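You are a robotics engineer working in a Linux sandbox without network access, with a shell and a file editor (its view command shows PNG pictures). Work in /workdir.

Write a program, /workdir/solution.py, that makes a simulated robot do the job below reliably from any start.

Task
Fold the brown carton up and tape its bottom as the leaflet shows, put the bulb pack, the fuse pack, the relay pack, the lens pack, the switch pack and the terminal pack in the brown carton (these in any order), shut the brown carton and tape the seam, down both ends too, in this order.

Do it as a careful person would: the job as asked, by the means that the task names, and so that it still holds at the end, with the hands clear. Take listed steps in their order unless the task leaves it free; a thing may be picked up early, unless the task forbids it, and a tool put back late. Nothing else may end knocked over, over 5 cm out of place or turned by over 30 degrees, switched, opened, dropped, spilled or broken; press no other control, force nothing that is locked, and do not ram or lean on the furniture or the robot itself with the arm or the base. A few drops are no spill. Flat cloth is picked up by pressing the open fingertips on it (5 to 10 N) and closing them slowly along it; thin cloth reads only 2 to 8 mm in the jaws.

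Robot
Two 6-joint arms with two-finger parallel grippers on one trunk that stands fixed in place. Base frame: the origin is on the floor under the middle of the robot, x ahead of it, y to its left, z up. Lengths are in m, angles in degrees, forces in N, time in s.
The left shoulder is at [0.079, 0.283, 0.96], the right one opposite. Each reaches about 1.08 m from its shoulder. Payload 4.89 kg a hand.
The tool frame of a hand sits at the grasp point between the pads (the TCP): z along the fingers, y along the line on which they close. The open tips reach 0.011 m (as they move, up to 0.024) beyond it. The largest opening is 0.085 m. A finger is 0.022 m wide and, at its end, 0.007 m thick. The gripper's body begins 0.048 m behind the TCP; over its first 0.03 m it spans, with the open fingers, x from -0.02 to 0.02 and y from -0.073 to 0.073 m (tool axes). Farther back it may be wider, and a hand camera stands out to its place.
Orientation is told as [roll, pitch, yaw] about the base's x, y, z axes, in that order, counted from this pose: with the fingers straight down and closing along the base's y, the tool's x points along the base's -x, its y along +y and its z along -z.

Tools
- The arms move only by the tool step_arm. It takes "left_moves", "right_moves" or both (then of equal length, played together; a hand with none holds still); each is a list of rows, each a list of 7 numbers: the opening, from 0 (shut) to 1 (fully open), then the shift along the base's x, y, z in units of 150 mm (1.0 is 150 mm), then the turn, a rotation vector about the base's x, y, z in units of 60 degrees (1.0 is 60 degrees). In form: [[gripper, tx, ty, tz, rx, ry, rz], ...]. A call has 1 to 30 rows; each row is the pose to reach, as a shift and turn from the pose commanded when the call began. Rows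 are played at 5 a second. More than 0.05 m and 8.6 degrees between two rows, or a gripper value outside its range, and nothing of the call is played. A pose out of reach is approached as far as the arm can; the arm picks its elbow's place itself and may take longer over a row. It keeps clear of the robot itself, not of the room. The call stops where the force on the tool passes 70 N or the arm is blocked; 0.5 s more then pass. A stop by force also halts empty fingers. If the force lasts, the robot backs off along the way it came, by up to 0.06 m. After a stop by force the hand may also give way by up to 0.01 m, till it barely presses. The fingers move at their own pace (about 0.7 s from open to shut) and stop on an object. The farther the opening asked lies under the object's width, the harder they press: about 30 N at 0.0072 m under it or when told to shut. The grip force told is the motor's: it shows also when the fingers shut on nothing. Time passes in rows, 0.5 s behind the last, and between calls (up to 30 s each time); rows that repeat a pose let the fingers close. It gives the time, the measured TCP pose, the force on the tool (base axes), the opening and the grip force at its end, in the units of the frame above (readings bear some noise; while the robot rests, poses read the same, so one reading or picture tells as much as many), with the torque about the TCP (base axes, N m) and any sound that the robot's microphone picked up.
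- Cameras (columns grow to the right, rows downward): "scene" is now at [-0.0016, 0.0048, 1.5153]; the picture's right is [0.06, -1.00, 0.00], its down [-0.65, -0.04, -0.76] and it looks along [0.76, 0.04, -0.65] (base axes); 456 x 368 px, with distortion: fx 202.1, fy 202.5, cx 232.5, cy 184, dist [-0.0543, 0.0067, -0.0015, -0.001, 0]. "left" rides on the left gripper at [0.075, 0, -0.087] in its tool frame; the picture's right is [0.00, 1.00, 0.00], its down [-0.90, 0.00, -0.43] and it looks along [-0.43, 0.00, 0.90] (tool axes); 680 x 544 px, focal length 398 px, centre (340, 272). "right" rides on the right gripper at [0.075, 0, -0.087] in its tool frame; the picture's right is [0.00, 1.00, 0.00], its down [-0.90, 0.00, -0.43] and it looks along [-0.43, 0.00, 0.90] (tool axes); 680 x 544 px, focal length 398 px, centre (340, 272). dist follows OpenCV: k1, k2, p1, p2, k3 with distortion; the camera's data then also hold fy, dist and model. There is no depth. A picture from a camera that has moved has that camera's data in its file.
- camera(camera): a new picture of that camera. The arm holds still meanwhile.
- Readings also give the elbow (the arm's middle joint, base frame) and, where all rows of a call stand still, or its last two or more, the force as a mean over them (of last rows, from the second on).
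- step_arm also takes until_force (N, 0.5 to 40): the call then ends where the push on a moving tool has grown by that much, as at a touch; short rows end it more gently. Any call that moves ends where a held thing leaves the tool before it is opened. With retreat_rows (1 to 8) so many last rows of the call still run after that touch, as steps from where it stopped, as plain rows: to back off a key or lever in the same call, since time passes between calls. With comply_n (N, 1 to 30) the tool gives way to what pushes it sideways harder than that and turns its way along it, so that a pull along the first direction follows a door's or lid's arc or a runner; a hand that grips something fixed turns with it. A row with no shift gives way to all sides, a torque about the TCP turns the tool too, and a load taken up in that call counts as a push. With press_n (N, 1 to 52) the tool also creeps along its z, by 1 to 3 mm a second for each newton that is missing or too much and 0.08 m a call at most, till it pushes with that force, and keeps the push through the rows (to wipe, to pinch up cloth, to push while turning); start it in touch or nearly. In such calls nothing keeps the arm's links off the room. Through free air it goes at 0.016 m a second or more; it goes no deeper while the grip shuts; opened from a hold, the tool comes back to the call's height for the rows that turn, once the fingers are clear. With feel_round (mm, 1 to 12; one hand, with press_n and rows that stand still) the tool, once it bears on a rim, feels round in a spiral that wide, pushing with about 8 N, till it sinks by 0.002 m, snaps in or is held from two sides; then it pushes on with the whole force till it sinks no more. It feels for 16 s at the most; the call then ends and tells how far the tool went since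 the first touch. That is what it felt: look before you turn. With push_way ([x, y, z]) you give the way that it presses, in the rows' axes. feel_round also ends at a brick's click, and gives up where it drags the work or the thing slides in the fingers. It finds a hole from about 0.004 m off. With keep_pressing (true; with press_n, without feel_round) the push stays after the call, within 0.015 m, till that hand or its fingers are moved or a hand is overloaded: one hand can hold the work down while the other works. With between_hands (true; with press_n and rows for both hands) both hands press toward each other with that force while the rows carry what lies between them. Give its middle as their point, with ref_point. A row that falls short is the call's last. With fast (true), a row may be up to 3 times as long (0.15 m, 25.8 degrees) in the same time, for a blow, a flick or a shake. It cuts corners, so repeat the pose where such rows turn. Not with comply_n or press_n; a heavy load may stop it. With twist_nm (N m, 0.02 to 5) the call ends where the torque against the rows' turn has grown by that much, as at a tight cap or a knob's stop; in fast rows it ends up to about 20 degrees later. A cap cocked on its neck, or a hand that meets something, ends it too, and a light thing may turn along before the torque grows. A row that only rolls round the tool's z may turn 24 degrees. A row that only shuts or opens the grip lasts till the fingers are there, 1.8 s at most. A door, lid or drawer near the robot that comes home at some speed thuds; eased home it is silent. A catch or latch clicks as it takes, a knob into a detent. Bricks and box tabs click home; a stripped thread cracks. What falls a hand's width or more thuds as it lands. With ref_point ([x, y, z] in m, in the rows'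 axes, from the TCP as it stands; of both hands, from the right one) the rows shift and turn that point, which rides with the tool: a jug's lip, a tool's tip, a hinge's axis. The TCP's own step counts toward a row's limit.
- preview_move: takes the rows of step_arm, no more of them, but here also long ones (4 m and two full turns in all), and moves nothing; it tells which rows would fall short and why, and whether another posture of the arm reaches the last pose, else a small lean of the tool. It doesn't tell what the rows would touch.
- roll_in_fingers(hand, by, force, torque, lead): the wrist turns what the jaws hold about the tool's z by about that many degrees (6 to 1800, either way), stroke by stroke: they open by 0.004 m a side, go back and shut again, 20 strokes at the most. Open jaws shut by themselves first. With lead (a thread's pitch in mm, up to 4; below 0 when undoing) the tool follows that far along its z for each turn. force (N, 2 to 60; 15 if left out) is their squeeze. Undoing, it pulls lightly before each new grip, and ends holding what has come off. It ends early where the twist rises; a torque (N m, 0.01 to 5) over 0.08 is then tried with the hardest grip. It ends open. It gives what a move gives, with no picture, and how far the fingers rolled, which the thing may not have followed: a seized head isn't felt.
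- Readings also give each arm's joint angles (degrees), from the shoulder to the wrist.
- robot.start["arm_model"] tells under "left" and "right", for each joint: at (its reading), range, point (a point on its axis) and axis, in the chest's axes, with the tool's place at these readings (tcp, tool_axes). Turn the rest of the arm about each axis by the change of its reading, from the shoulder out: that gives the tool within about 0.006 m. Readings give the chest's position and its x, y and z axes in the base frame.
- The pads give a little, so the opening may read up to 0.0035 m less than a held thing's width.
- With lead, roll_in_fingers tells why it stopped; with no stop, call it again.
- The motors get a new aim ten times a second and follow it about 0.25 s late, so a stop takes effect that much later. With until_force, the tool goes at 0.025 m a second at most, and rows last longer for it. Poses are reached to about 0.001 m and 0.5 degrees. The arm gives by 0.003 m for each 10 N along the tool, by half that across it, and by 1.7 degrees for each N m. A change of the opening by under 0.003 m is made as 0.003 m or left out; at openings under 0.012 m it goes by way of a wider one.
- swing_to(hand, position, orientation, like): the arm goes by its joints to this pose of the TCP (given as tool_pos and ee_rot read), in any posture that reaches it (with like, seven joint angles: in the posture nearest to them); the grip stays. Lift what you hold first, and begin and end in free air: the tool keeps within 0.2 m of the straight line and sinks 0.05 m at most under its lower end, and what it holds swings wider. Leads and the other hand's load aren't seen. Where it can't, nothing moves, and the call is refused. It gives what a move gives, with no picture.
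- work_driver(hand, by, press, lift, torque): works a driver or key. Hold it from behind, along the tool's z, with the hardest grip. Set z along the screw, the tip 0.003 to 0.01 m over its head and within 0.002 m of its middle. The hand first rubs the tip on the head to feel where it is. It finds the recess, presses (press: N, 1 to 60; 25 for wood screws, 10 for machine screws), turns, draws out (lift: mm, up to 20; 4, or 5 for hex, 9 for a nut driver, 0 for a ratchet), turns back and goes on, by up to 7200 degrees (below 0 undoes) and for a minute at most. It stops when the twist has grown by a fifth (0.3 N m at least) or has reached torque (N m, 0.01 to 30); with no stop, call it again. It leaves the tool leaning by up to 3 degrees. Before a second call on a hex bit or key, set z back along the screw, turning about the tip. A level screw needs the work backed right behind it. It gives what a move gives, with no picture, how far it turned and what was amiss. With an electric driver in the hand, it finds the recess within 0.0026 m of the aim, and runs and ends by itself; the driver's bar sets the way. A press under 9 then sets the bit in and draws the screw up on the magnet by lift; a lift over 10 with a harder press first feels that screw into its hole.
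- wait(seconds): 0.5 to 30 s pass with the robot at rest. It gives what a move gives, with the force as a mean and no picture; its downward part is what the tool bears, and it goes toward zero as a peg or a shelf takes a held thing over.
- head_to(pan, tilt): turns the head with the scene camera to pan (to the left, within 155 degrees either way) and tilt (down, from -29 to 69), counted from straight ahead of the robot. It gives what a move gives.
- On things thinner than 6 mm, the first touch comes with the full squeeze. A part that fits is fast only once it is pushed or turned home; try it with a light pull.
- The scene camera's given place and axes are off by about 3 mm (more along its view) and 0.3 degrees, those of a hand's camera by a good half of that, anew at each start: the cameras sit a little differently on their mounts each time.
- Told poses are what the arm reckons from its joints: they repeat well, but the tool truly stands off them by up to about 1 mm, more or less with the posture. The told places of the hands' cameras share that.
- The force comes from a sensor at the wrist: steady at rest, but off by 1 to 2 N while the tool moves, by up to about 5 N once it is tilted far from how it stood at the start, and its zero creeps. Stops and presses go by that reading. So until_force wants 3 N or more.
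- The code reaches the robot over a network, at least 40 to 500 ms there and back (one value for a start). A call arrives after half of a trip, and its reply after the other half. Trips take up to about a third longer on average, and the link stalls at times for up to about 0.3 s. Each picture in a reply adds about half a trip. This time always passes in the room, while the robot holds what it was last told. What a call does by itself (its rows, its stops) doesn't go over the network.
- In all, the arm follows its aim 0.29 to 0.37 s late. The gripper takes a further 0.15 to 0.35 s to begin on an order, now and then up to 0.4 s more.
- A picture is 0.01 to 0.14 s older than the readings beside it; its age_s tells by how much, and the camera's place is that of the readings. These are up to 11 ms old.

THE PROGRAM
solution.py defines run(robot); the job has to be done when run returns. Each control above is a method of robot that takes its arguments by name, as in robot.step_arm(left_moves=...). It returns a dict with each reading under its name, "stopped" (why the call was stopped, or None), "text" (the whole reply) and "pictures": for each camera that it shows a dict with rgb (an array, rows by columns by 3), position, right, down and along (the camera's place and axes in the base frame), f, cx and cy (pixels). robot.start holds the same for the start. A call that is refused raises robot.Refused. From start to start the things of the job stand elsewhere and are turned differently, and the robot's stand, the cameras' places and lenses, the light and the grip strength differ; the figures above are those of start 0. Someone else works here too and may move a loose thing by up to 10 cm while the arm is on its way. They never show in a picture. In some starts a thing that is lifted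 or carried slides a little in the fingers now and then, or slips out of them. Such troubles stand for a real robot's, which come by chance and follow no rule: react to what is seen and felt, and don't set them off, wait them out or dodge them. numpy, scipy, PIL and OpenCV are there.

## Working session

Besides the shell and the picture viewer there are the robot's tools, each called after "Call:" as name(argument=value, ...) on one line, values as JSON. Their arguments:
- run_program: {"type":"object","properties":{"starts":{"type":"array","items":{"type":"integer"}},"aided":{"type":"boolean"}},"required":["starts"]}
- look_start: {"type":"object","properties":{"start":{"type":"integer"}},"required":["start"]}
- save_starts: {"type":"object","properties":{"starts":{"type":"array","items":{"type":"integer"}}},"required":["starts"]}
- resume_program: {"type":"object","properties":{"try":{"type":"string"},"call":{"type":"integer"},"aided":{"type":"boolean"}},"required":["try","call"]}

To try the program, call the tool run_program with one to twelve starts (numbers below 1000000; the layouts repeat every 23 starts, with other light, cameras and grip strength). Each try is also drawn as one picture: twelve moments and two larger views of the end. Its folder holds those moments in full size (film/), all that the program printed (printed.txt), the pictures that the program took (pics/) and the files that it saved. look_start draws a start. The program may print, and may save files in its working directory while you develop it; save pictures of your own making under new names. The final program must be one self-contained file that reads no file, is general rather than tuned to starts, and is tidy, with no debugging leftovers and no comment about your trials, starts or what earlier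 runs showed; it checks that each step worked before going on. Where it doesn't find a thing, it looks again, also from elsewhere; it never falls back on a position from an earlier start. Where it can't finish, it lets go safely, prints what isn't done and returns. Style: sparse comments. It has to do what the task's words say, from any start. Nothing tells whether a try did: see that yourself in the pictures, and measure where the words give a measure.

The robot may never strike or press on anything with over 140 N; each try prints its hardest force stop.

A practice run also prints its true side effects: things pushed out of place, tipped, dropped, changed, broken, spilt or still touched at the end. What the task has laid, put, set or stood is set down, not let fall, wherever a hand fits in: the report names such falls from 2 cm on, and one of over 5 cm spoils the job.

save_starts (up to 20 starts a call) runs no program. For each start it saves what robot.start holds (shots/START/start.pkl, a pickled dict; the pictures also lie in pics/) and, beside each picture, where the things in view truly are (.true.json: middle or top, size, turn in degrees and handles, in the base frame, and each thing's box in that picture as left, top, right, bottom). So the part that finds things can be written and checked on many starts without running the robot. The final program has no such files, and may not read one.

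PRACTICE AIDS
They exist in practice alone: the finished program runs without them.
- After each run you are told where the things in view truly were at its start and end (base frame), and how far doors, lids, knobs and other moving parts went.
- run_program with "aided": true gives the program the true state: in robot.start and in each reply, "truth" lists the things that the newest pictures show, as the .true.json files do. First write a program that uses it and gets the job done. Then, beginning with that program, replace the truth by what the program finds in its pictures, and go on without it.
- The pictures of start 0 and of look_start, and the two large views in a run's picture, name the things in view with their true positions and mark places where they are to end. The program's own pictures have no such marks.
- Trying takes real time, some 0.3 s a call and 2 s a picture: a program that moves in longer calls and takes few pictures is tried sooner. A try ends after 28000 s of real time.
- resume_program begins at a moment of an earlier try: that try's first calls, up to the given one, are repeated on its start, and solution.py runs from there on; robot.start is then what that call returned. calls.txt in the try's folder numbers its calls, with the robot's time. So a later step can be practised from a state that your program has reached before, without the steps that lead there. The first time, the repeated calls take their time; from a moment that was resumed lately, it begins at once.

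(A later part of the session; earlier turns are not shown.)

Call:
run_program(starts=[23,30,39,20,21,22,24,26,28,31,38,41], aided=false)

```text
start 23: the program ran to its end; ended at 1568 s after 565 calls; force stops 0; side effects: none; picture: runs/056_start23/film.png
truly, at the start (base frame, m): brown carton middle [0.843, -0.094, 0.722], turned -97.0 degrees; bulb pack middle [0.807, 0.234, 0.742], turned -99.0 degrees; brown carton inside top [0.802, -0.089, 0.798], turned -97.0 degrees; fuse pack middle [0.79, 0.15, 0.742], turned -104.0 degrees; relay pack middle [0.885, 0.219, 0.742], turned -100.0 degrees; lens pack middle [0.869, 0.135, 0.742], turned -97.0 degrees; switch pack middle [0.964, 0.204, 0.742], turned -103.0 degrees; terminal pack middle [0.947, 0.119, 0.742], turned -101.0 degrees; brown carton back bottom flap middle [0.74, -0.232, 0.731], turned to 0.0 degrees (shut 90.0, open 0.0); brown carton front bottom flap middle [0.758, -0.084, 0.722], turned to 0.0 degrees (shut 90.0, open 0.0); brown carton left bottom flap middle [0.765, -0.054, 0.728], turned to 0.0 degrees (shut 90.0, open 0.0); brown carton back wall middle [0.826, -0.243, 0.731], turned to 178.0 degrees (shut 90.0, open 0.0); brown carton left wall middle [0.847, -0.064, 0.728], turned to 2.0 degrees (shut 90.0, open 0.0)
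truly, at the end (base frame, m): brown carton middle [0.842, -0.074, 0.77], turned -46.0 degrees
truly, parts that move: brown carton back bottom flap turns from 90 (shut) to 0 (open) degrees: 0 at the start, -13.1 to 90.3 on the way, 89.9 at the end; brown carton front bottom flap turns from 90 (shut) to 0 (open) degrees: 0 at the start, -0.2 to 90.3 on the way, 89.9 at the end; brown carton left bottom flap turns from 90 (shut) to 0 (open) degrees: 0 at the start, -0.1 to 90 on the way, 89.7 at the end; brown carton back wall turns from 90 (shut) to 0 (open) degrees: 178 at the start, 45 to 178 on the way, 91.8 at the end; brown carton left wall turns from 90 (shut) to 0 (open) degrees: 2 at the start, 2 to 135 on the way, 88.2 at the end; brown carton left top flap turns from 90 (shut) to 0 (open) degrees: 0 at the start, -0.7 to 92.2 on the way, 89.8 at the end; brown carton front top flap turns from 90 (shut) to 0 (open) degrees: 0 at the start, -33.2 to 89.9 on the way, 89.9 at the end; brown carton back top flap turns from 90 (shut) to 0 (open) degrees: 0 at the start, -39.8 to 90.3 on the way, 90.1 at the end
!! #334 Failed('a hand fell short') ['pack_up:2032', 'move_pack:2001', 'take_pack:1965', 'do:866']
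OK

start 30: the program ran to its end; ended at 1231 s after 504 calls; force stops 0; side effects: none; picture: runs/056_start30/film.png
truly, at the start (base frame, m): brown carton middle [0.85, -0.121, 0.722], turned -97.0 degrees; bulb pack middle [0.876, 0.273, 0.742], turned 172.0 degrees; brown carton inside top [0.808, -0.116, 0.798], turned -97.0 degrees; fuse pack middle [0.791, 0.288, 0.742], turned 167.0 degrees; relay pack middle [0.862, 0.194, 0.742], turned 171.0 degrees; lens pack middle [0.777, 0.209, 0.742], turned 174.0 degrees; switch pack middle [0.848, 0.116, 0.742], turned 168.0 degrees; terminal pack middle [0.763, 0.13, 0.742], turned 170.0 degrees; brown carton back bottom flap middle [0.745, -0.259, 0.731], turned to 0.0 degrees (shut 90.0, open 0.0); brown carton front bottom flap middle [0.764, -0.11, 0.722], turned to 0.0 degrees (shut 90.0, open 0.0); brown carton left bottom flap middle [0.772, -0.081, 0.728], turned to 0.0 degrees (shut 90.0, open 0.0); brown carton back wall middle [0.831, -0.27, 0.731], turned to 178.0 degrees (shut 90.0, open 0.0); brown carton left wall middle [0.854, -0.091, 0.728], turned to 2.0 degrees (shut 90.0, open 0.0); brown carton left top flap middle [0.935, -0.102, 0.728], turned to 0.0 degrees (shut 90.0, open 0.0); brown carton back top flap middle [0.917, -0.281, 0.731], turned to 0.0 degrees (shut 90.0, open 0.0); brown carton front top flap middle [0.935, -0.132, 0.722], turned to 0.0 degrees (shut 90.0, open 0.0)
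truly, at the end (base frame, m): brown carton middle [0.84, -0.077, 0.77], turned -48.0 degrees
truly, parts that move: brown carton back bottom flap turns from 90 (shut) to 0 (open) degrees: 0 at the start, -12.7 to 90.3 on the way, 90 at the end; brown carton front bottom flap turns from 90 (shut) to 0 (open) degrees: 0 at the start, 0 to 90.3 on the way, 90 at the end; brown carton left bottom flap turns from 90 (shut) to 0 (open) degrees: 0 at the start, 0 to 92.3 on the way, 89.7 at the end; brown carton back wall turns from 90 (shut) to 0 (open) degrees: 178 at the start, 45 to 178 on the way, 91.8 at the end; brown carton left wall turns from 90 (shut) to 0 (open) degrees: 2 at the start, 2 to 135 on the way, 88.2 at the end; brown carton left top flap turns from 90 (shut) to 0 (open) degrees: 0 at the start, -0.4 to 91.5 on the way, 89.9 at the end; brown carton back top flap turns from 90 (shut) to 0 (open) degrees: 0 at the start, -39 to 90.3 on the way, 90.2 at the end; brown carton front top flap turns from 90 (shut) to 0 (open) degrees: 0 at the start, -34.4 to 90.3 on the way, 90.2 at the end
OK

start 39: the program ran to its end; ended at 1341 s after 539 calls; force stops 0; side effects: none; picture: runs/056_start39/film.png
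truly, at the start (base frame, m): bulb pack middle [0.954, -0.008, 0.742], turned 87.0 degrees; brown carton inside top [0.826, -0.223, 0.798], turned -97.0 degrees; fuse pack middle [0.961, 0.078, 0.742], turned 82.0 degrees; relay pack middle [0.874, -0.002, 0.742], turned 86.0 degrees; lens pack middle [0.881, 0.084, 0.742], turned 89.0 degrees; switch pack middle [0.794, 0.005, 0.742], turned 83.0 degrees; terminal pack middle [0.801, 0.09, 0.742], turned 85.0 degrees; brown carton back bottom flap middle [0.763, -0.366, 0.731], turned to 0.0 degrees (shut 90.0, open 0.0); brown carton front bottom flap middle [0.782, -0.218, 0.722], turned to 0.0 degrees (shut 90.0, open 0.0); brown carton left bottom flap middle [0.79, -0.188, 0.728], turned to 0.0 degrees (shut 90.0, open 0.0); brown carton back wall middle [0.849, -0.377, 0.731], turned to 178.0 degrees (shut 90.0, open 0.0); brown carton left wall middle [0.872, -0.199, 0.728], turned to 2.0 degrees (shut 90.0, open 0.0); brown carton back top flap middle [0.934, -0.388, 0.731], turned to 0.0 degrees (shut 90.0, open 0.0); brown carton left top flap middle [0.954, -0.209, 0.728], turned to 0.0 degrees (shut 90.0, open 0.0); green packing tray middle [0.877, 0.041, 0.726], turned 85.0 degrees; brown carton front top flap middle [0.954, -0.24, 0.722], turned to 0.0 degrees (shut 90.0, open 0.0)
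truly, at the end (base frame, m): brown carton middle [0.844, -0.178, 0.77], turned -48.0 degrees
truly, parts that move: brown carton back bottom flap turns from 90 (shut) to 0 (open) degrees: 0 at the start, -19.2 to 90.3 on the way, 90 at the end; brown carton front bottom flap turns from 90 (shut) to 0 (open) degrees: 0 at the start, 0 to 90.3 on the way, 90 at the end; brown carton left bottom flap turns from 90 (shut) to 0 (open) degrees: 0 at the start, -0.1 to 90 on the way, 89.7 at the end; brown carton back wall turns from 90 (shut) to 0 (open) degrees: 178 at the start, 45 to 178 on the way, 91.6 at the end; brown carton left wall turns from 90 (shut) to 0 (open) degrees: 2 at the start, 2 to 135 on the way, 88.4 at the end; brown carton back top flap turns from 90 (shut) to 0 (open) degrees: 0 at the start, -39.7 to 90.3 on the way, 90.2 at the end; brown carton left top flap turns from 90 (shut) to 0 (open) degrees: 0 at the start, -0.3 to 91.4 on the way, 89.9 at the end; brown carton front top flap turns from 90 (shut) to 0 (open) degrees: 0 at the start, -33 to 90.2 on the way, 90.2 at the end
OK

start 20: the program ran to its end; ended at 465 s after 196 calls; force stops 0; side effects: none; picture: runs/056_start20/film.png
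truly, at the start (base frame, m): brown carton middle [0.77, -0.234, 0.722], turned -87.0 degrees; bulb pack middle [0.82, -0.03, 0.742], turned 35.0 degrees; brown carton inside top [0.727, -0.236, 0.798], turned -87.0 degrees; fuse pack middle [0.893, 0.017, 0.742], turned 30.0 degrees; relay pack middle [0.777, 0.038, 0.742], turned 34.0 degrees; lens pack middle [0.85, 0.084, 0.742], turned 37.0 degrees; switch pack middle [0.734, 0.105, 0.742], turned 31.0 degrees; terminal pack middle [0.806, 0.151, 0.742], turned 33.0 degrees; brown carton left bottom flap middle [0.686, -0.208, 0.728], turned to 0.0 degrees (shut 90.0, open 0.0); brown carton front bottom flap middle [0.683, -0.238, 0.722], turned to 0.0 degrees (shut 90.0, open 0.0); brown carton left wall middle [0.768, -0.204, 0.728], turned to 2.0 degrees (shut 90.0, open 0.0); brown carton back bottom flap middle [0.691, -0.388, 0.731], turned to 0.0 degrees (shut 90.0, open 0.0); brown carton back wall middle [0.777, -0.384, 0.731], turned to 178.0 degrees (shut 90.0, open 0.0); brown carton left top flap middle [0.85, -0.2, 0.728], turned to 0.0 degrees (shut 90.0, open 0.0); green packing tray middle [0.813, 0.061, 0.726], turned 33.0 degrees; brown carton front top flap middle [0.856, -0.23, 0.722], turned to 0.0 degrees (shut 90.0, open 0.0)
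truly, at the end (base frame, m): brown carton middle [0.384, -0.031, 0.07], turned -141.0 degrees; bulb pack middle [0.82, -0.03, 0.742], turned 35.0 degrees; fuse pack middle [0.893, 0.017, 0.742], turned 30.0 degrees; relay pack middle [0.777, 0.038, 0.742], turned 34.0 degrees; lens pack middle [0.85, 0.084, 0.742], turned 37.0 degrees; switch pack middle [0.734, 0.105, 0.742], turned 31.0 degrees; terminal pack middle [0.806, 0.151, 0.742], turned 33.0 degrees
truly, parts that move: brown carton left bottom flap turns from 90 (shut) to 0 (open) degrees: 0 at the start, 0 to 92.7 on the way, 90 at the end; brown carton front bottom flap turns from 90 (shut) to 0 (open) degrees: 0 at the start, 0 to 90.3 on the way, 90.3 at the end; brown carton left wall turns from 90 (shut) to 0 (open) degrees: 2 at the start, 2 to 135 on the way, 89.1 at the end; brown carton back bottom flap turns from 90 (shut) to 0 (open) degrees: 0 at the start, -16.4 to 90.3 on the way, 90.3 at the end; brown carton back wall turns from 90 (shut) to 0 (open) degrees: 178 at the start, 45 to 178 on the way, 90.9 at the end; brown carton left top flap turns from 90 (shut) to 0 (open) degrees: 0 at the start, -0.4 to 0 on the way, -0.4 at the end; brown carton front top flap turns from 90 (shut) to 0 (open) degrees: 0 at the start, 0 to 5.4 on the way, 5.4 at the end; brown carton back top flap turns from 90 (shut) to 0 (open) degrees: 0 at the start, 0 to 4 on the way, 4 at the end
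!! #154 Failed('the carton is not felt where it should be') ['seal:1772', 'tape_seam:1749', 'bear:2258', 'bear:1729']
!! #174 Failed('the carton was not found') ['look_again:2064', 'see_carton:1425']
!! #185 Failed('the carton was not found') ['look_again:2064', 'see_carton:1425']
!! #196 Failed('the carton was not found') ['look_again:2064', 'see_carton:1425']
!! #196 Failed('tape its bottom') []
FAILED #196 Failed('tape its bottom') ['work:2284']

start 21: the program ran to its end; ended at 1376 s after 566 calls; force stops 0; side effects: none; picture: runs/056_start21/film.png
truly, at the start (base frame, m): brown carton middle [0.906, -0.185, 0.722], turned -111.0 degrees; bulb pack middle [0.919, 0.175, 0.742], turned 169.0 degrees; brown carton inside top [0.866, -0.169, 0.798], turned -111.0 degrees; fuse pack middle [0.836, 0.195, 0.742], turned 164.0 degrees; relay pack middle [0.901, 0.097, 0.742], turned 168.0 degrees; lens pack middle [0.817, 0.117, 0.742], turned 171.0 degrees; switch pack middle [0.883, 0.02, 0.742], turned 165.0 degrees; terminal pack middle [0.799, 0.039, 0.742], turned 167.0 degrees; brown carton back bottom flap middle [0.771, -0.294, 0.731], turned to 0.0 degrees (shut 90.0, open 0.0); brown carton back wall middle [0.852, -0.324, 0.731], turned to 178.0 degrees (shut 90.0, open 0.0); brown carton front bottom flap middle [0.825, -0.154, 0.722], turned to 0.0 degrees (shut 90.0, open 0.0); brown carton left bottom flap middle [0.839, -0.127, 0.728], turned to 0.0 degrees (shut 90.0, open 0.0); brown carton back top flap middle [0.932, -0.355, 0.731], turned to 0.0 degrees (shut 90.0, open 0.0); brown carton left wall middle [0.916, -0.156, 0.728], turned to 2.0 degrees (shut 90.0, open 0.0); brown carton front top flap middle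 [0.986, -0.216, 0.722], turned to 0.0 degrees (shut 90.0, open 0.0); green packing tray middle [0.859, 0.107, 0.726], turned 167.0 degrees
truly, at the end (base frame, m): brown carton middle [0.892, -0.14, 0.77], turned -47.0 degrees
truly, parts that move: brown carton back bottom flap turns from 90 (shut) to 0 (open) degrees: 0 at the start, -14.9 to 90.3 on the way, 90 at the end; brown carton back wall turns from 90 (shut) to 0 (open) degrees: 178 at the start, 45 to 178 on the way, 91.9 at the end; brown carton front bottom flap turns from 90 (shut) to 0 (open) degrees: 0 at the start, -0.4 to 90.3 on the way, 90 at the end; brown carton left bottom flap turns from 90 (shut) to 0 (open) degrees: 0 at the start, 0 to 91.2 on the way, 89.7 at the end; brown carton back top flap turns from 90 (shut) to 0 (open) degrees: 0 at the start, -39.4 to 90.3 on the way, 90.2 at the end; brown carton left wall turns from 90 (shut) to 0 (open) degrees: 2 at the start, 2 to 135 on the way, 88.1 at the end; brown carton front top flap turns from 90 (shut) to 0 (open) degrees: 0 at the start, -32.8 to 90.1 on the way, 90.1 at the end; brown carton left top flap turns from 90 (shut) to 0 (open) degrees: 0 at the start, -0.6 to 90.7 on the way, 89.9 at the end
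OK

start 22: the program ran to its end; ended at 1184 s after 475 calls; force stops 0; side effects: none; picture: runs/056_start22/film.png
truly, at the start (base frame, m): brown carton middle [0.755, -0.165, 0.722], turned -90.0 degrees; bulb pack middle [0.66, 0.157, 0.742], turned -86.0 degrees; brown carton inside top [0.713, -0.165, 0.798], turned -90.0 degrees; fuse pack middle [0.664, 0.071, 0.742], turned -91.0 degrees; relay pack middle [0.74, 0.161, 0.742], turned -87.0 degrees; lens pack middle [0.744, 0.075, 0.742], turned -84.0 degrees; switch pack middle [0.82, 0.164, 0.742], turned -90.0 degrees; terminal pack middle [0.824, 0.078, 0.742], turned -88.0 degrees; brown carton front bottom flap middle [0.669, -0.165, 0.722], turned to 0.0 degrees (shut 90.0, open 0.0); brown carton left bottom flap middle [0.673, -0.135, 0.728], turned to 0.0 degrees (shut 90.0, open 0.0); brown carton back bottom flap middle [0.669, -0.315, 0.731], turned to 0.0 degrees (shut 90.0, open 0.0); brown carton left wall middle [0.755, -0.135, 0.728], turned to 2.0 degrees (shut 90.0, open 0.0); brown carton back wall middle [0.755, -0.315, 0.731], turned to 178.0 degrees (shut 90.0, open 0.0); brown carton left top flap middle [0.838, -0.135, 0.728], turned to 0.0 degrees (shut 90.0, open 0.0); brown carton front top flap middle [0.842, -0.165, 0.722], turned to 0.0 degrees (shut 90.0, open 0.0); brown carton back top flap middle [0.842, -0.315, 0.731], turned to 0.0 degrees (shut 90.0, open 0.0)
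truly, at the end (base frame, m): brown carton middle [0.75, -0.106, 0.77], turned -48.0 degrees
truly, parts that move: brown carton front bottom flap turns from 90 (shut) to 0 (open) degrees: 0 at the start, -0.4 to 90.3 on the way, 90 at the end; brown carton left bottom flap turns from 90 (shut) to 0 (open) degrees: 0 at the start, 0 to 90 on the way, 89.7 at the end; brown carton back bottom flap turns from 90 (shut) to 0 (open) degrees: 0 at the start, -13.9 to 90.3 on the way, 90 at the end; brown carton left wall turns from 90 (shut) to 0 (open) degrees: 2 at the start, 2 to 135 on the way, 88.4 at the end; brown carton back wall turns from 90 (shut) to 0 (open) degrees: 178 at the start, 45 to 178 on the way, 91.6 at the end; brown carton left top flap turns from 90 (shut) to 0 (open) degrees: 0 at the start, -0.7 to 92.1 on the way, 89.9 at the end; brown carton front top flap turns from 90 (shut) to 0 (open) degrees: 0 at the start, -33.6 to 90.1 on the way, 90 at the end; brown carton back top flap turns from 90 (shut) to 0 (open) degrees: 0 at the start, -39.2 to 90.3 on the way, 90.2 at the end
OK

start 24: the program ran to its end; ended at 454 s after 183 calls; force stops 0; side effects: none; picture: runs/056_start24/film.png
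truly, at the start (base frame, m): bulb pack middle [0.681, 0.128, 0.742], turned -82.0 degrees; brown carton inside top [0.726, -0.166, 0.798], turned -111.0 degrees; fuse pack middle [0.691, 0.042, 0.742], turned -87.0 degrees; relay pack middle [0.761, 0.136, 0.742], turned -83.0 degrees; lens pack middle [0.77, 0.051, 0.742], turned -80.0 degrees; switch pack middle [0.84, 0.145, 0.742], turned -86.0 degrees; terminal pack middle [0.85, 0.06, 0.742], turned -84.0 degrees; brown carton back bottom flap middle [0.632, -0.291, 0.731], turned to 0.0 degrees (shut 90.0, open 0.0); brown carton front bottom flap middle [0.685, -0.151, 0.722], turned to 0.0 degrees (shut 90.0, open 0.0); brown carton left bottom flap middle [0.699, -0.124, 0.728], turned to 0.0 degrees (shut 90.0, open 0.0); brown carton back wall middle [0.712, -0.321, 0.731], turned to 178.0 degrees (shut 90.0, open 0.0); brown carton left wall middle [0.776, -0.153, 0.728], turned to 2.0 degrees (shut 90.0, open 0.0); brown carton back top flap middle [0.793, -0.352, 0.731], turned to 0.0 degrees (shut 90.0, open 0.0); brown carton front top flap middle [0.846, -0.212, 0.722], turned to 0.0 degrees (shut 90.0, open 0.0); brown carton left top flap middle [0.853, -0.182, 0.728], turned to 0.0 degrees (shut 90.0, open 0.0); green packing tray middle [0.766, 0.094, 0.726], turned -84.0 degrees
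truly, at the end (base frame, m): bulb pack middle [0.681, 0.128, 0.742], turned -82.0 degrees; fuse pack middle [0.691, 0.042, 0.742], turned -87.0 degrees; relay pack middle [0.761, 0.137, 0.742], turned -83.0 degrees; lens pack middle [0.77, 0.051, 0.742], turned -80.0 degrees; switch pack middle [0.84, 0.145, 0.742], turned -86.0 degrees; terminal pack middle [0.85, 0.06, 0.742], turned -84.0 degrees
truly, parts that move: brown carton back bottom flap turns from 90 (shut) to 0 (open) degrees: 0 at the start, -14.2 to 90.3 on the way, 90.3 at the end; brown carton front bottom flap turns from 90 (shut) to 0 (open) degrees: 0 at the start, -0.6 to 90.3 on the way, 90.3 at the end; brown carton left bottom flap turns from 90 (shut) to 0 (open) degrees: 0 at the start, 0 to 90 on the way, 90 at the end; brown carton back wall turns from 90 (shut) to 0 (open) degrees: 178 at the start, 45 to 178 on the way, 91.8 at the end; brown carton left wall turns from 90 (shut) to 0 (open) degrees: 2 at the start, 2 to 135 on the way, 88.2 at the end; brown carton back top flap turns from 90 (shut) to 0 (open) degrees: 0 at the start, 0 to 2.6 on the way, 1.2 at the end; brown carton front top flap turns from 90 (shut) to 0 (open) degrees: 0 at the start, 0 to 5.9 on the way, 3.5 at the end; brown carton left top flap turns from 90 (shut) to 0 (open) degrees: 0 at the start, -0.6 to 0 on the way, -0.6 at the end
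!! #141 Failed('the carton is not felt where it should be') ['seal:1772', 'tape_seam:1749', 'bear:2258', 'bear:1729']
!! #161 Failed('the carton was not found') ['look_again:2064', 'see_carton:1425']
!! #172 Failed('the carton was not found') ['look_again:2064', 'see_carton:1425']
!! #183 Failed('the carton was not found') ['look_again:2064', 'see_carton:1425']
!! #183 Failed('tape its bottom') []
FAILED #183 Failed('tape its bottom') ['work:2284']

start 26: the program ran to its end; ended at 1218 s after 495 calls; force stops 0; side effects: none; picture: runs/056_start26/film.png
truly, at the start (base frame, m): bulb pack middle [0.721, 0.151, 0.742], turned -83.0 degrees; brown carton inside top [0.761, -0.135, 0.798], turned -113.0 degrees; fuse pack middle [0.728, 0.066, 0.742], turned -88.0 degrees; relay pack middle [0.801, 0.158, 0.742], turned -84.0 degrees; lens pack middle [0.807, 0.072, 0.742], turned -81.0 degrees; switch pack middle [0.88, 0.164, 0.742], turned -87.0 degrees; terminal pack middle [0.887, 0.078, 0.742], turned -85.0 degrees; brown carton back bottom flap middle [0.661, -0.256, 0.731], turned to 0.0 degrees (shut 90.0, open 0.0); brown carton right bottom flap middle [0.653, -0.285, 0.724], turned to -0.0 degrees (shut 90.0, open 0.0); brown carton front bottom flap middle [0.72, -0.118, 0.722], turned to 0.0 degrees (shut 90.0, open 0.0); brown carton left bottom flap middle [0.735, -0.092, 0.728], turned to 0.0 degrees (shut 90.0, open 0.0); green packing tray middle [0.804, 0.115, 0.726], turned -85.0 degrees; brown carton back wall middle [0.74, -0.29, 0.731], turned to 178.0 degrees (shut 90.0, open 0.0); brown carton left wall middle [0.811, -0.124, 0.728], turned to 2.0 degrees (shut 90.0, open 0.0); brown carton back top flap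 middle [0.82, -0.324, 0.731], turned to 0.0 degrees (shut 90.0, open 0.0); brown carton front top flap middle [0.879, -0.186, 0.722], turned to 0.0 degrees (shut 90.0, open 0.0)
truly, at the end (base frame, m): brown carton middle [0.748, -0.116, 0.77], turned -48.0 degrees
truly, parts that move: brown carton back bottom flap turns from 90 (shut) to 0 (open) degrees: 0 at the start, -12.4 to 90.3 on the way, 90 at the end; brown carton right bottom flap turns from 90 (shut) to 0 (open) degrees: -0 at the start, -0.8 to 90 on the way, 89.7 at the end; brown carton front bottom flap turns from 90 (shut) to 0 (open) degrees: 0 at the start, -0.6 to 90.3 on the way, 90 at the end; brown carton left bottom flap turns from 90 (shut) to 0 (open) degrees: 0 at the start, 0 to 90 on the way, 89.7 at the end; brown carton back wall turns from 90 (shut) to 0 (open) degrees: 178 at the start, 45 to 178 on the way, 91.7 at the end; brown carton left wall turns from 90 (shut) to 0 (open) degrees: 2 at the start, 2 to 135 on the way, 88.3 at the end; brown carton back top flap turns from 90 (shut) to 0 (open) degrees: 0 at the start, -39.9 to 90.3 on the way, 90.2 at the end; brown carton front top flap turns from 90 (shut) to 0 (open) degrees: 0 at the start, -33.5 to 89.9 on the way, 89.9 at the end
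OK

start 28: the program ran to its end; ended at 1139 s after 471 calls; force stops 0; side effects: none; picture: runs/056_start28/film.png
truly, at the start (base frame, m): bulb pack middle [0.814, 0.171, 0.742], turned 167.0 degrees; brown carton inside top [0.729, -0.179, 0.798], turned -92.0 degrees; fuse pack middle [0.731, 0.194, 0.742], turned 162.0 degrees; relay pack middle [0.793, 0.094, 0.742], turned 166.0 degrees; lens pack middle [0.71, 0.117, 0.742], turned 169.0 degrees; switch pack middle [0.772, 0.017, 0.742], turned 163.0 degrees; terminal pack middle [0.689, 0.039, 0.742], turned 165.0 degrees; brown carton back bottom flap middle [0.679, -0.327, 0.731], turned to 0.0 degrees (shut 90.0, open 0.0); brown carton front bottom flap middle [0.685, -0.177, 0.722], turned to 0.0 degrees (shut 90.0, open 0.0); brown carton left bottom flap middle [0.69, -0.147, 0.728], turned to 0.0 degrees (shut 90.0, open 0.0); brown carton back wall middle [0.765, -0.33, 0.731], turned to 178.0 degrees (shut 90.0, open 0.0); brown carton left wall middle [0.772, -0.15, 0.728], turned to 2.0 degrees (shut 90.0, open 0.0); brown carton back top flap middle [0.851, -0.333, 0.731], turned to 0.0 degrees (shut 90.0, open 0.0); brown carton left top flap middle [0.854, -0.153, 0.728], turned to 0.0 degrees (shut 90.0, open 0.0); brown carton front top flap middle [0.857, -0.183, 0.722], turned to 0.0 degrees (shut 90.0, open 0.0); green packing tray middle [0.751, 0.105, 0.726], turned 165.0 degrees
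truly, at the end (base frame, m): brown carton middle [0.747, -0.132, 0.77], turned -46.0 degrees
truly, parts that move: brown carton back bottom flap turns from 90 (shut) to 0 (open) degrees: 0 at the start, -14.4 to 90.3 on the way, 90 at the end; brown carton front bottom flap turns from 90 (shut) to 0 (open) degrees: 0 at the start, -0.6 to 90.3 on the way, 90 at the end; brown carton left bottom flap turns from 90 (shut) to 0 (open) degrees: 0 at the start, 0 to 90 on the way, 89.7 at the end; brown carton back wall turns from 90 (shut) to 0 (open) degrees: 178 at the start, 45 to 178 on the way, 91.7 at the end; brown carton left wall turns from 90 (shut) to 0 (open) degrees: 2 at the start, 2 to 135 on the way, 88.3 at the end; brown carton back top flap turns from 90 (shut) to 0 (open) degrees: 0 at the start, -40.4 to 90.3 on the way, 90.2 at the end; brown carton left top flap turns from 90 (shut) to 0 (open) degrees: 0 at the start, -0.5 to 91.4 on the way, 89.9 at the end; brown carton front top flap turns from 90 (shut) to 0 (open) degrees: 0 at the start, -33.9 to 90.1 on the way, 90.1 at the end
OK

start 31: the program ran to its end; ended at 674 s after 268 calls; force stops 0; side effects: post carton back bottom is still touched; post carton front bottom is still touched; post gun is still touched; picture: runs/056_start31/film.png
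truly, at the start (base frame, m): brown carton middle [0.812, -0.126, 0.722], turned -96.0 degrees; bulb pack middle [0.717, 0.058, 0.742], turned 9.0 degrees; brown carton inside top [0.77, -0.121, 0.798], turned -96.0 degrees; fuse pack middle [0.802, 0.069, 0.742], turned 4.0 degrees; relay pack middle [0.707, 0.138, 0.742], turned 8.0 degrees; lens pack middle [0.793, 0.148, 0.742], turned 11.0 degrees; switch pack middle [0.698, 0.217, 0.742], turned 5.0 degrees; terminal pack middle [0.783, 0.227, 0.742], turned 7.0 degrees; brown carton front bottom flap middle [0.726, -0.117, 0.722], turned to 0.0 degrees (shut 90.0, open 0.0); brown carton left bottom flap middle [0.733, -0.087, 0.728], turned to 0.0 degrees (shut 90.0, open 0.0); brown carton back bottom flap middle [0.71, -0.266, 0.731], turned to 0.0 degrees (shut 90.0, open 0.0); green packing tray middle [0.75, 0.143, 0.726], turned 7.0 degrees; brown carton left wall middle [0.815, -0.096, 0.728], turned to 2.0 degrees (shut 90.0, open 0.0); brown carton back wall middle [0.796, -0.275, 0.731], turned to 178.0 degrees (shut 90.0, open 0.0); brown carton left top flap middle [0.897, -0.104, 0.728], turned to 0.0 degrees (shut 90.0, open 0.0); brown carton front top flap middle [0.898, -0.135, 0.722], turned to 0.0 degrees (shut 90.0, open 0.0)
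truly, at the end (base frame, m): brown carton middle [0.573, -0.132, 0.837], turned -74.0 degrees; bulb pack middle [0.717, 0.059, 0.742], turned 9.0 degrees; brown carton inside top [0.644, -0.111, 0.883], turned -74.0 degrees; fuse pack middle [0.802, 0.069, 0.742], turned 4.0 degrees; relay pack middle [0.707, 0.138, 0.742], turned 8.0 degrees; switch pack middle [0.698, 0.218, 0.742], turned 5.0 degrees; terminal pack middle [0.783, 0.228, 0.742], turned 7.0 degrees; brown carton left bottom flap middle [0.624, -0.048, 0.884], turned to 90.0 degrees (shut 90.0, open 0.0); brown carton back bottom flap middle [0.682, -0.106, 0.891], turned to 90.3 degrees (shut 90.0, open 0.0); brown carton front bottom flap middle [0.606, -0.122, 0.888], turned to 89.1 degrees (shut 90.0, open 0.0); red tape gun middle [0.963, -0.446, 0.79], turned 16.0 degrees; brown carton left wall middle [0.617, -0.011, 0.839], turned to 87.7 degrees (shut 90.0, open 0.0); brown carton back wall middle [0.722, -0.095, 0.846], turned to 92.3 degrees (shut 90.0, open 0.0); brown carton right bottom flap middle [0.665, -0.179, 0.887], turned to 90.0 degrees (shut 90.0, open 0.0); brown carton left top flap middle [0.623, -0.012, 0.757], turned to 2.3 degrees (shut 90.0, open 0.0); brown carton right wall middle [0.677, -0.216, 0.843], turned to 87.7 degrees (shut 90.0, open 0.0)
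truly, parts that move: brown carton front bottom flap turns from 90 (shut) to 0 (open) degrees: 0 at the start, 0 to 90.3 on the way, 89.1 at the end; brown carton left bottom flap turns from 90 (shut) to 0 (open) degrees: 0 at the start, -0.4 to 92.6 on the way, 90 at the end; brown carton back bottom flap turns from 90 (shut) to 0 (open) degrees: 0 at the start, -11.2 to 90.3 on the way, 90.3 at the end; brown carton left wall turns from 90 (shut) to 0 (open) degrees: 2 at the start, 2 to 135 on the way, 87.7 at the end; brown carton back wall turns from 90 (shut) to 0 (open) degrees: 178 at the start, 45 to 178 on the way, 92.3 at the end; brown carton left top flap turns from 90 (shut) to 0 (open) degrees: 0 at the start, -0.6 to 2.4 on the way, 2.3 at the end; brown carton front top flap turns from 90 (shut) to 0 (open) degrees: 0 at the start, -0.4 to 6.2 on the way, -0.4 at the end; brown carton back top flap turns from 90 (shut) to 0 (open) degrees: 0 at the start, 0 to 2.8 on the way, 1.3 at the end
!! #133 Failed('the carton is not felt where it should be') ['seal:1772', 'tape_seam:1744', 'bear:2258', 'bear:1729']
!! #178 Failed('there is no room for the arms') ['seal:1771', 'fetch_gun:1660', 'low_way:1652', 'choose:778']
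!! #223 Failed('there is no room for the arms') ['seal:1771', 'fetch_gun:1660', 'low_way:1652', 'choose:778']
!! #268 Failed('there is no room for the arms') ['seal:1771', 'fetch_gun:1660', 'low_way:1652', 'choose:778']
!! #268 Failed('tape its bottom') []
FAILED #268 Failed('tape its bottom') ['work:2284']

start 38: the program ran to its end; ended at 1107 s after 456 calls; force stops 0; side effects: none; picture: runs/056_start38/film.png
truly, at the start (base frame, m): bulb pack middle [0.872, 0.089, 0.742], turned 100.0 degrees; brown carton inside top [0.724, -0.126, 0.798], turned -93.0 degrees; fuse pack middle [0.86, 0.174, 0.742], turned 95.0 degrees; relay pack middle [0.793, 0.078, 0.742], turned 99.0 degrees; lens pack middle [0.781, 0.163, 0.742], turned 102.0 degrees; switch pack middle [0.714, 0.067, 0.742], turned 96.0 degrees; terminal pack middle [0.702, 0.153, 0.742], turned 98.0 degrees; brown carton back bottom flap middle [0.673, -0.274, 0.731], turned to 0.0 degrees (shut 90.0, open 0.0); brown carton front bottom flap middle [0.68, -0.124, 0.722], turned to 0.0 degrees (shut 90.0, open 0.0); brown carton left bottom flap middle [0.685, -0.094, 0.728], turned to 0.0 degrees (shut 90.0, open 0.0); brown carton back wall middle [0.759, -0.278, 0.731], turned to 178.0 degrees (shut 90.0, open 0.0); brown carton left wall middle [0.767, -0.098, 0.728], turned to 2.0 degrees (shut 90.0, open 0.0); brown carton back top flap middle [0.845, -0.282, 0.731], turned to 0.0 degrees (shut 90.0, open 0.0); green packing tray middle [0.787, 0.121, 0.726], turned 98.0 degrees; brown carton front top flap middle [0.852, -0.132, 0.722], turned to 0.0 degrees (shut 90.0, open 0.0); brown carton left top flap middle [0.849, -0.102, 0.728], turned to 0.0 degrees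 (shut 90.0, open 0.0)
truly, at the end (base frame, m): brown carton middle [0.746, -0.118, 0.77], turned -48.0 degrees
truly, parts that move: brown carton back bottom flap turns from 90 (shut) to 0 (open) degrees: 0 at the start, -18.6 to 90.3 on the way, 90 at the end; brown carton front bottom flap turns from 90 (shut) to 0 (open) degrees: 0 at the start, -0.1 to 90.3 on the way, 90 at the end; brown carton left bottom flap turns from 90 (shut) to 0 (open) degrees: 0 at the start, 0 to 92 on the way, 89.7 at the end; brown carton back wall turns from 90 (shut) to 0 (open) degrees: 178 at the start, 45 to 178 on the way, 91.2 at the end; brown carton left wall turns from 90 (shut) to 0 (open) degrees: 2 at the start, 2 to 135 on the way, 88.8 at the end; brown carton back top flap turns from 90 (shut) to 0 (open) degrees: 0 at the start, -40.7 to 90.3 on the way, 90.2 at the end; brown carton front top flap turns from 90 (shut) to 0 (open) degrees: 0 at the start, -34.1 to 90.3 on the way, 90.2 at the end; brown carton left top flap turns from 90 (shut) to 0 (open) degrees: 0 at the start, -0.2 to 91.3 on the way, 89.9 at the end
OK

start 41: the program ran to its end; ended at 1400 s after 528 calls; force stops 0; side effects: none; picture: runs/056_start41/film.png
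truly, at the start (base frame, m): brown carton middle [0.785, -0.16, 0.722], turned -108.0 degrees; bulb pack middle [0.772, 0.028, 0.742], turned 7.0 degrees; brown carton inside top [0.745, -0.147, 0.798], turned -108.0 degrees; fuse pack middle [0.857, 0.036, 0.742], turned 2.0 degrees; relay pack middle [0.765, 0.108, 0.742], turned 6.0 degrees; lens pack middle [0.85, 0.115, 0.742], turned 9.0 degrees; switch pack middle [0.758, 0.188, 0.742], turned 3.0 degrees; terminal pack middle [0.844, 0.195, 0.742], turned 5.0 degrees; brown carton back bottom flap middle [0.657, -0.277, 0.731], turned to 0.0 degrees (shut 90.0, open 0.0); brown carton back wall middle [0.739, -0.303, 0.731], turned to 178.0 degrees (shut 90.0, open 0.0); brown carton front bottom flap middle [0.702, -0.134, 0.722], turned to 0.0 degrees (shut 90.0, open 0.0); brown carton back top flap middle [0.822, -0.329, 0.731], turned to 0.0 degrees (shut 90.0, open 0.0); brown carton left bottom flap middle [0.715, -0.106, 0.728], turned to 0.0 degrees (shut 90.0, open 0.0); brown carton left wall middle [0.794, -0.131, 0.728], turned to 2.0 degrees (shut 90.0, open 0.0); green packing tray middle [0.808, 0.112, 0.726], turned 5.0 degrees; brown carton front top flap middle [0.867, -0.186, 0.722], turned to 0.0 degrees (shut 90.0, open 0.0)
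truly, at the end (base frame, m): brown carton middle [0.787, -0.144, 0.77], turned -47.0 degrees
truly, parts that move: brown carton back bottom flap turns from 90 (shut) to 0 (open) degrees: 0 at the start, -16.2 to 90.3 on the way, 89.9 at the end; brown carton back wall turns from 90 (shut) to 0 (open) degrees: 178 at the start, 45 to 178 on the way, 91.6 at the end; brown carton front bottom flap turns from 90 (shut) to 0 (open) degrees: 0 at the start, 0 to 90.3 on the way, 90 at the end; brown carton back top flap turns from 90 (shut) to 0 (open) degrees: 0 at the start, -39.1 to 90.3 on the way, 90.2 at the end; brown carton left bottom flap turns from 90 (shut) to 0 (open) degrees: 0 at the start, 0 to 92.6 on the way, 89.7 at the end; brown carton left wall turns from 90 (shut) to 0 (open) degrees: 2 at the start, 2 to 135 on the way, 88.4 at the end; brown carton front top flap turns from 90 (shut) to 0 (open) degrees: 0 at the start, -33.7 to 90 on the way, 90 at the end; brown carton left top flap turns from 90 (shut) to 0 (open) degrees: 0 at the start, -0.2 to 91.6 on the way, 89.9 at the end
!! #281 Slipped('a thing has slipped out of the right hand') ['pack_up:2032', 'move_pack:2001', 'take_pack:1969', 'play:848', 'check_loads:1640', 'check_loads:862']
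OK
```

```bash
cd /workdir && ls && ls src dev && wc -l src/*.py && ls runs | tail -20
```

```text
dev
pics
runs
shots
solution.py
src
start0
tools_dump.py
dev:
base.py
build
dbg.py
dry.py
drygun.py
e1.py
e10.py
e11.py
e12.py
e13.py
e14.py
e15.py
e16.py
e17.py
e18.py
e19.py
e2.py
e20.py
e21.py
e22.py
e23.py
e24.py
e25.py
e26.py
e27.py
e28.py
e29.py
e3.py
e30.py
e31.py
e32.py
e33.py
e34.py
e35.py
e4.py
e5.py
e6.py
e7.py
e8.py
e9.py
ed.py
gun.py
kin.py
labels.pkl
lay.py
lib.py
mk
mont.py
odd.py
open1.py
ortho.py
peek.py
sq.py
sv.py
sv2.py
trace.txt
worlds.pkl
worlds.py
wrap.py

src:
a_geo.py
b_see.py
c_arms.py
d_ways.py
e_job.py
z_run.py
  354 src/a_geo.py
  366 src/b_see.py
  194 src/c_arms.py
  363 src/d_ways.py
  822 src/e_job.py
   10 src/z_run.py
 2109 total
054_start32
054_start34
054_start36
054_start37
054_start39
054_start40
054_start42
055_start39
056_start20
056_start21
056_start22
056_start23
056_start24
056_start26
056_start28
056_start30
056_start31
056_start38
056_start39
056_start41
```

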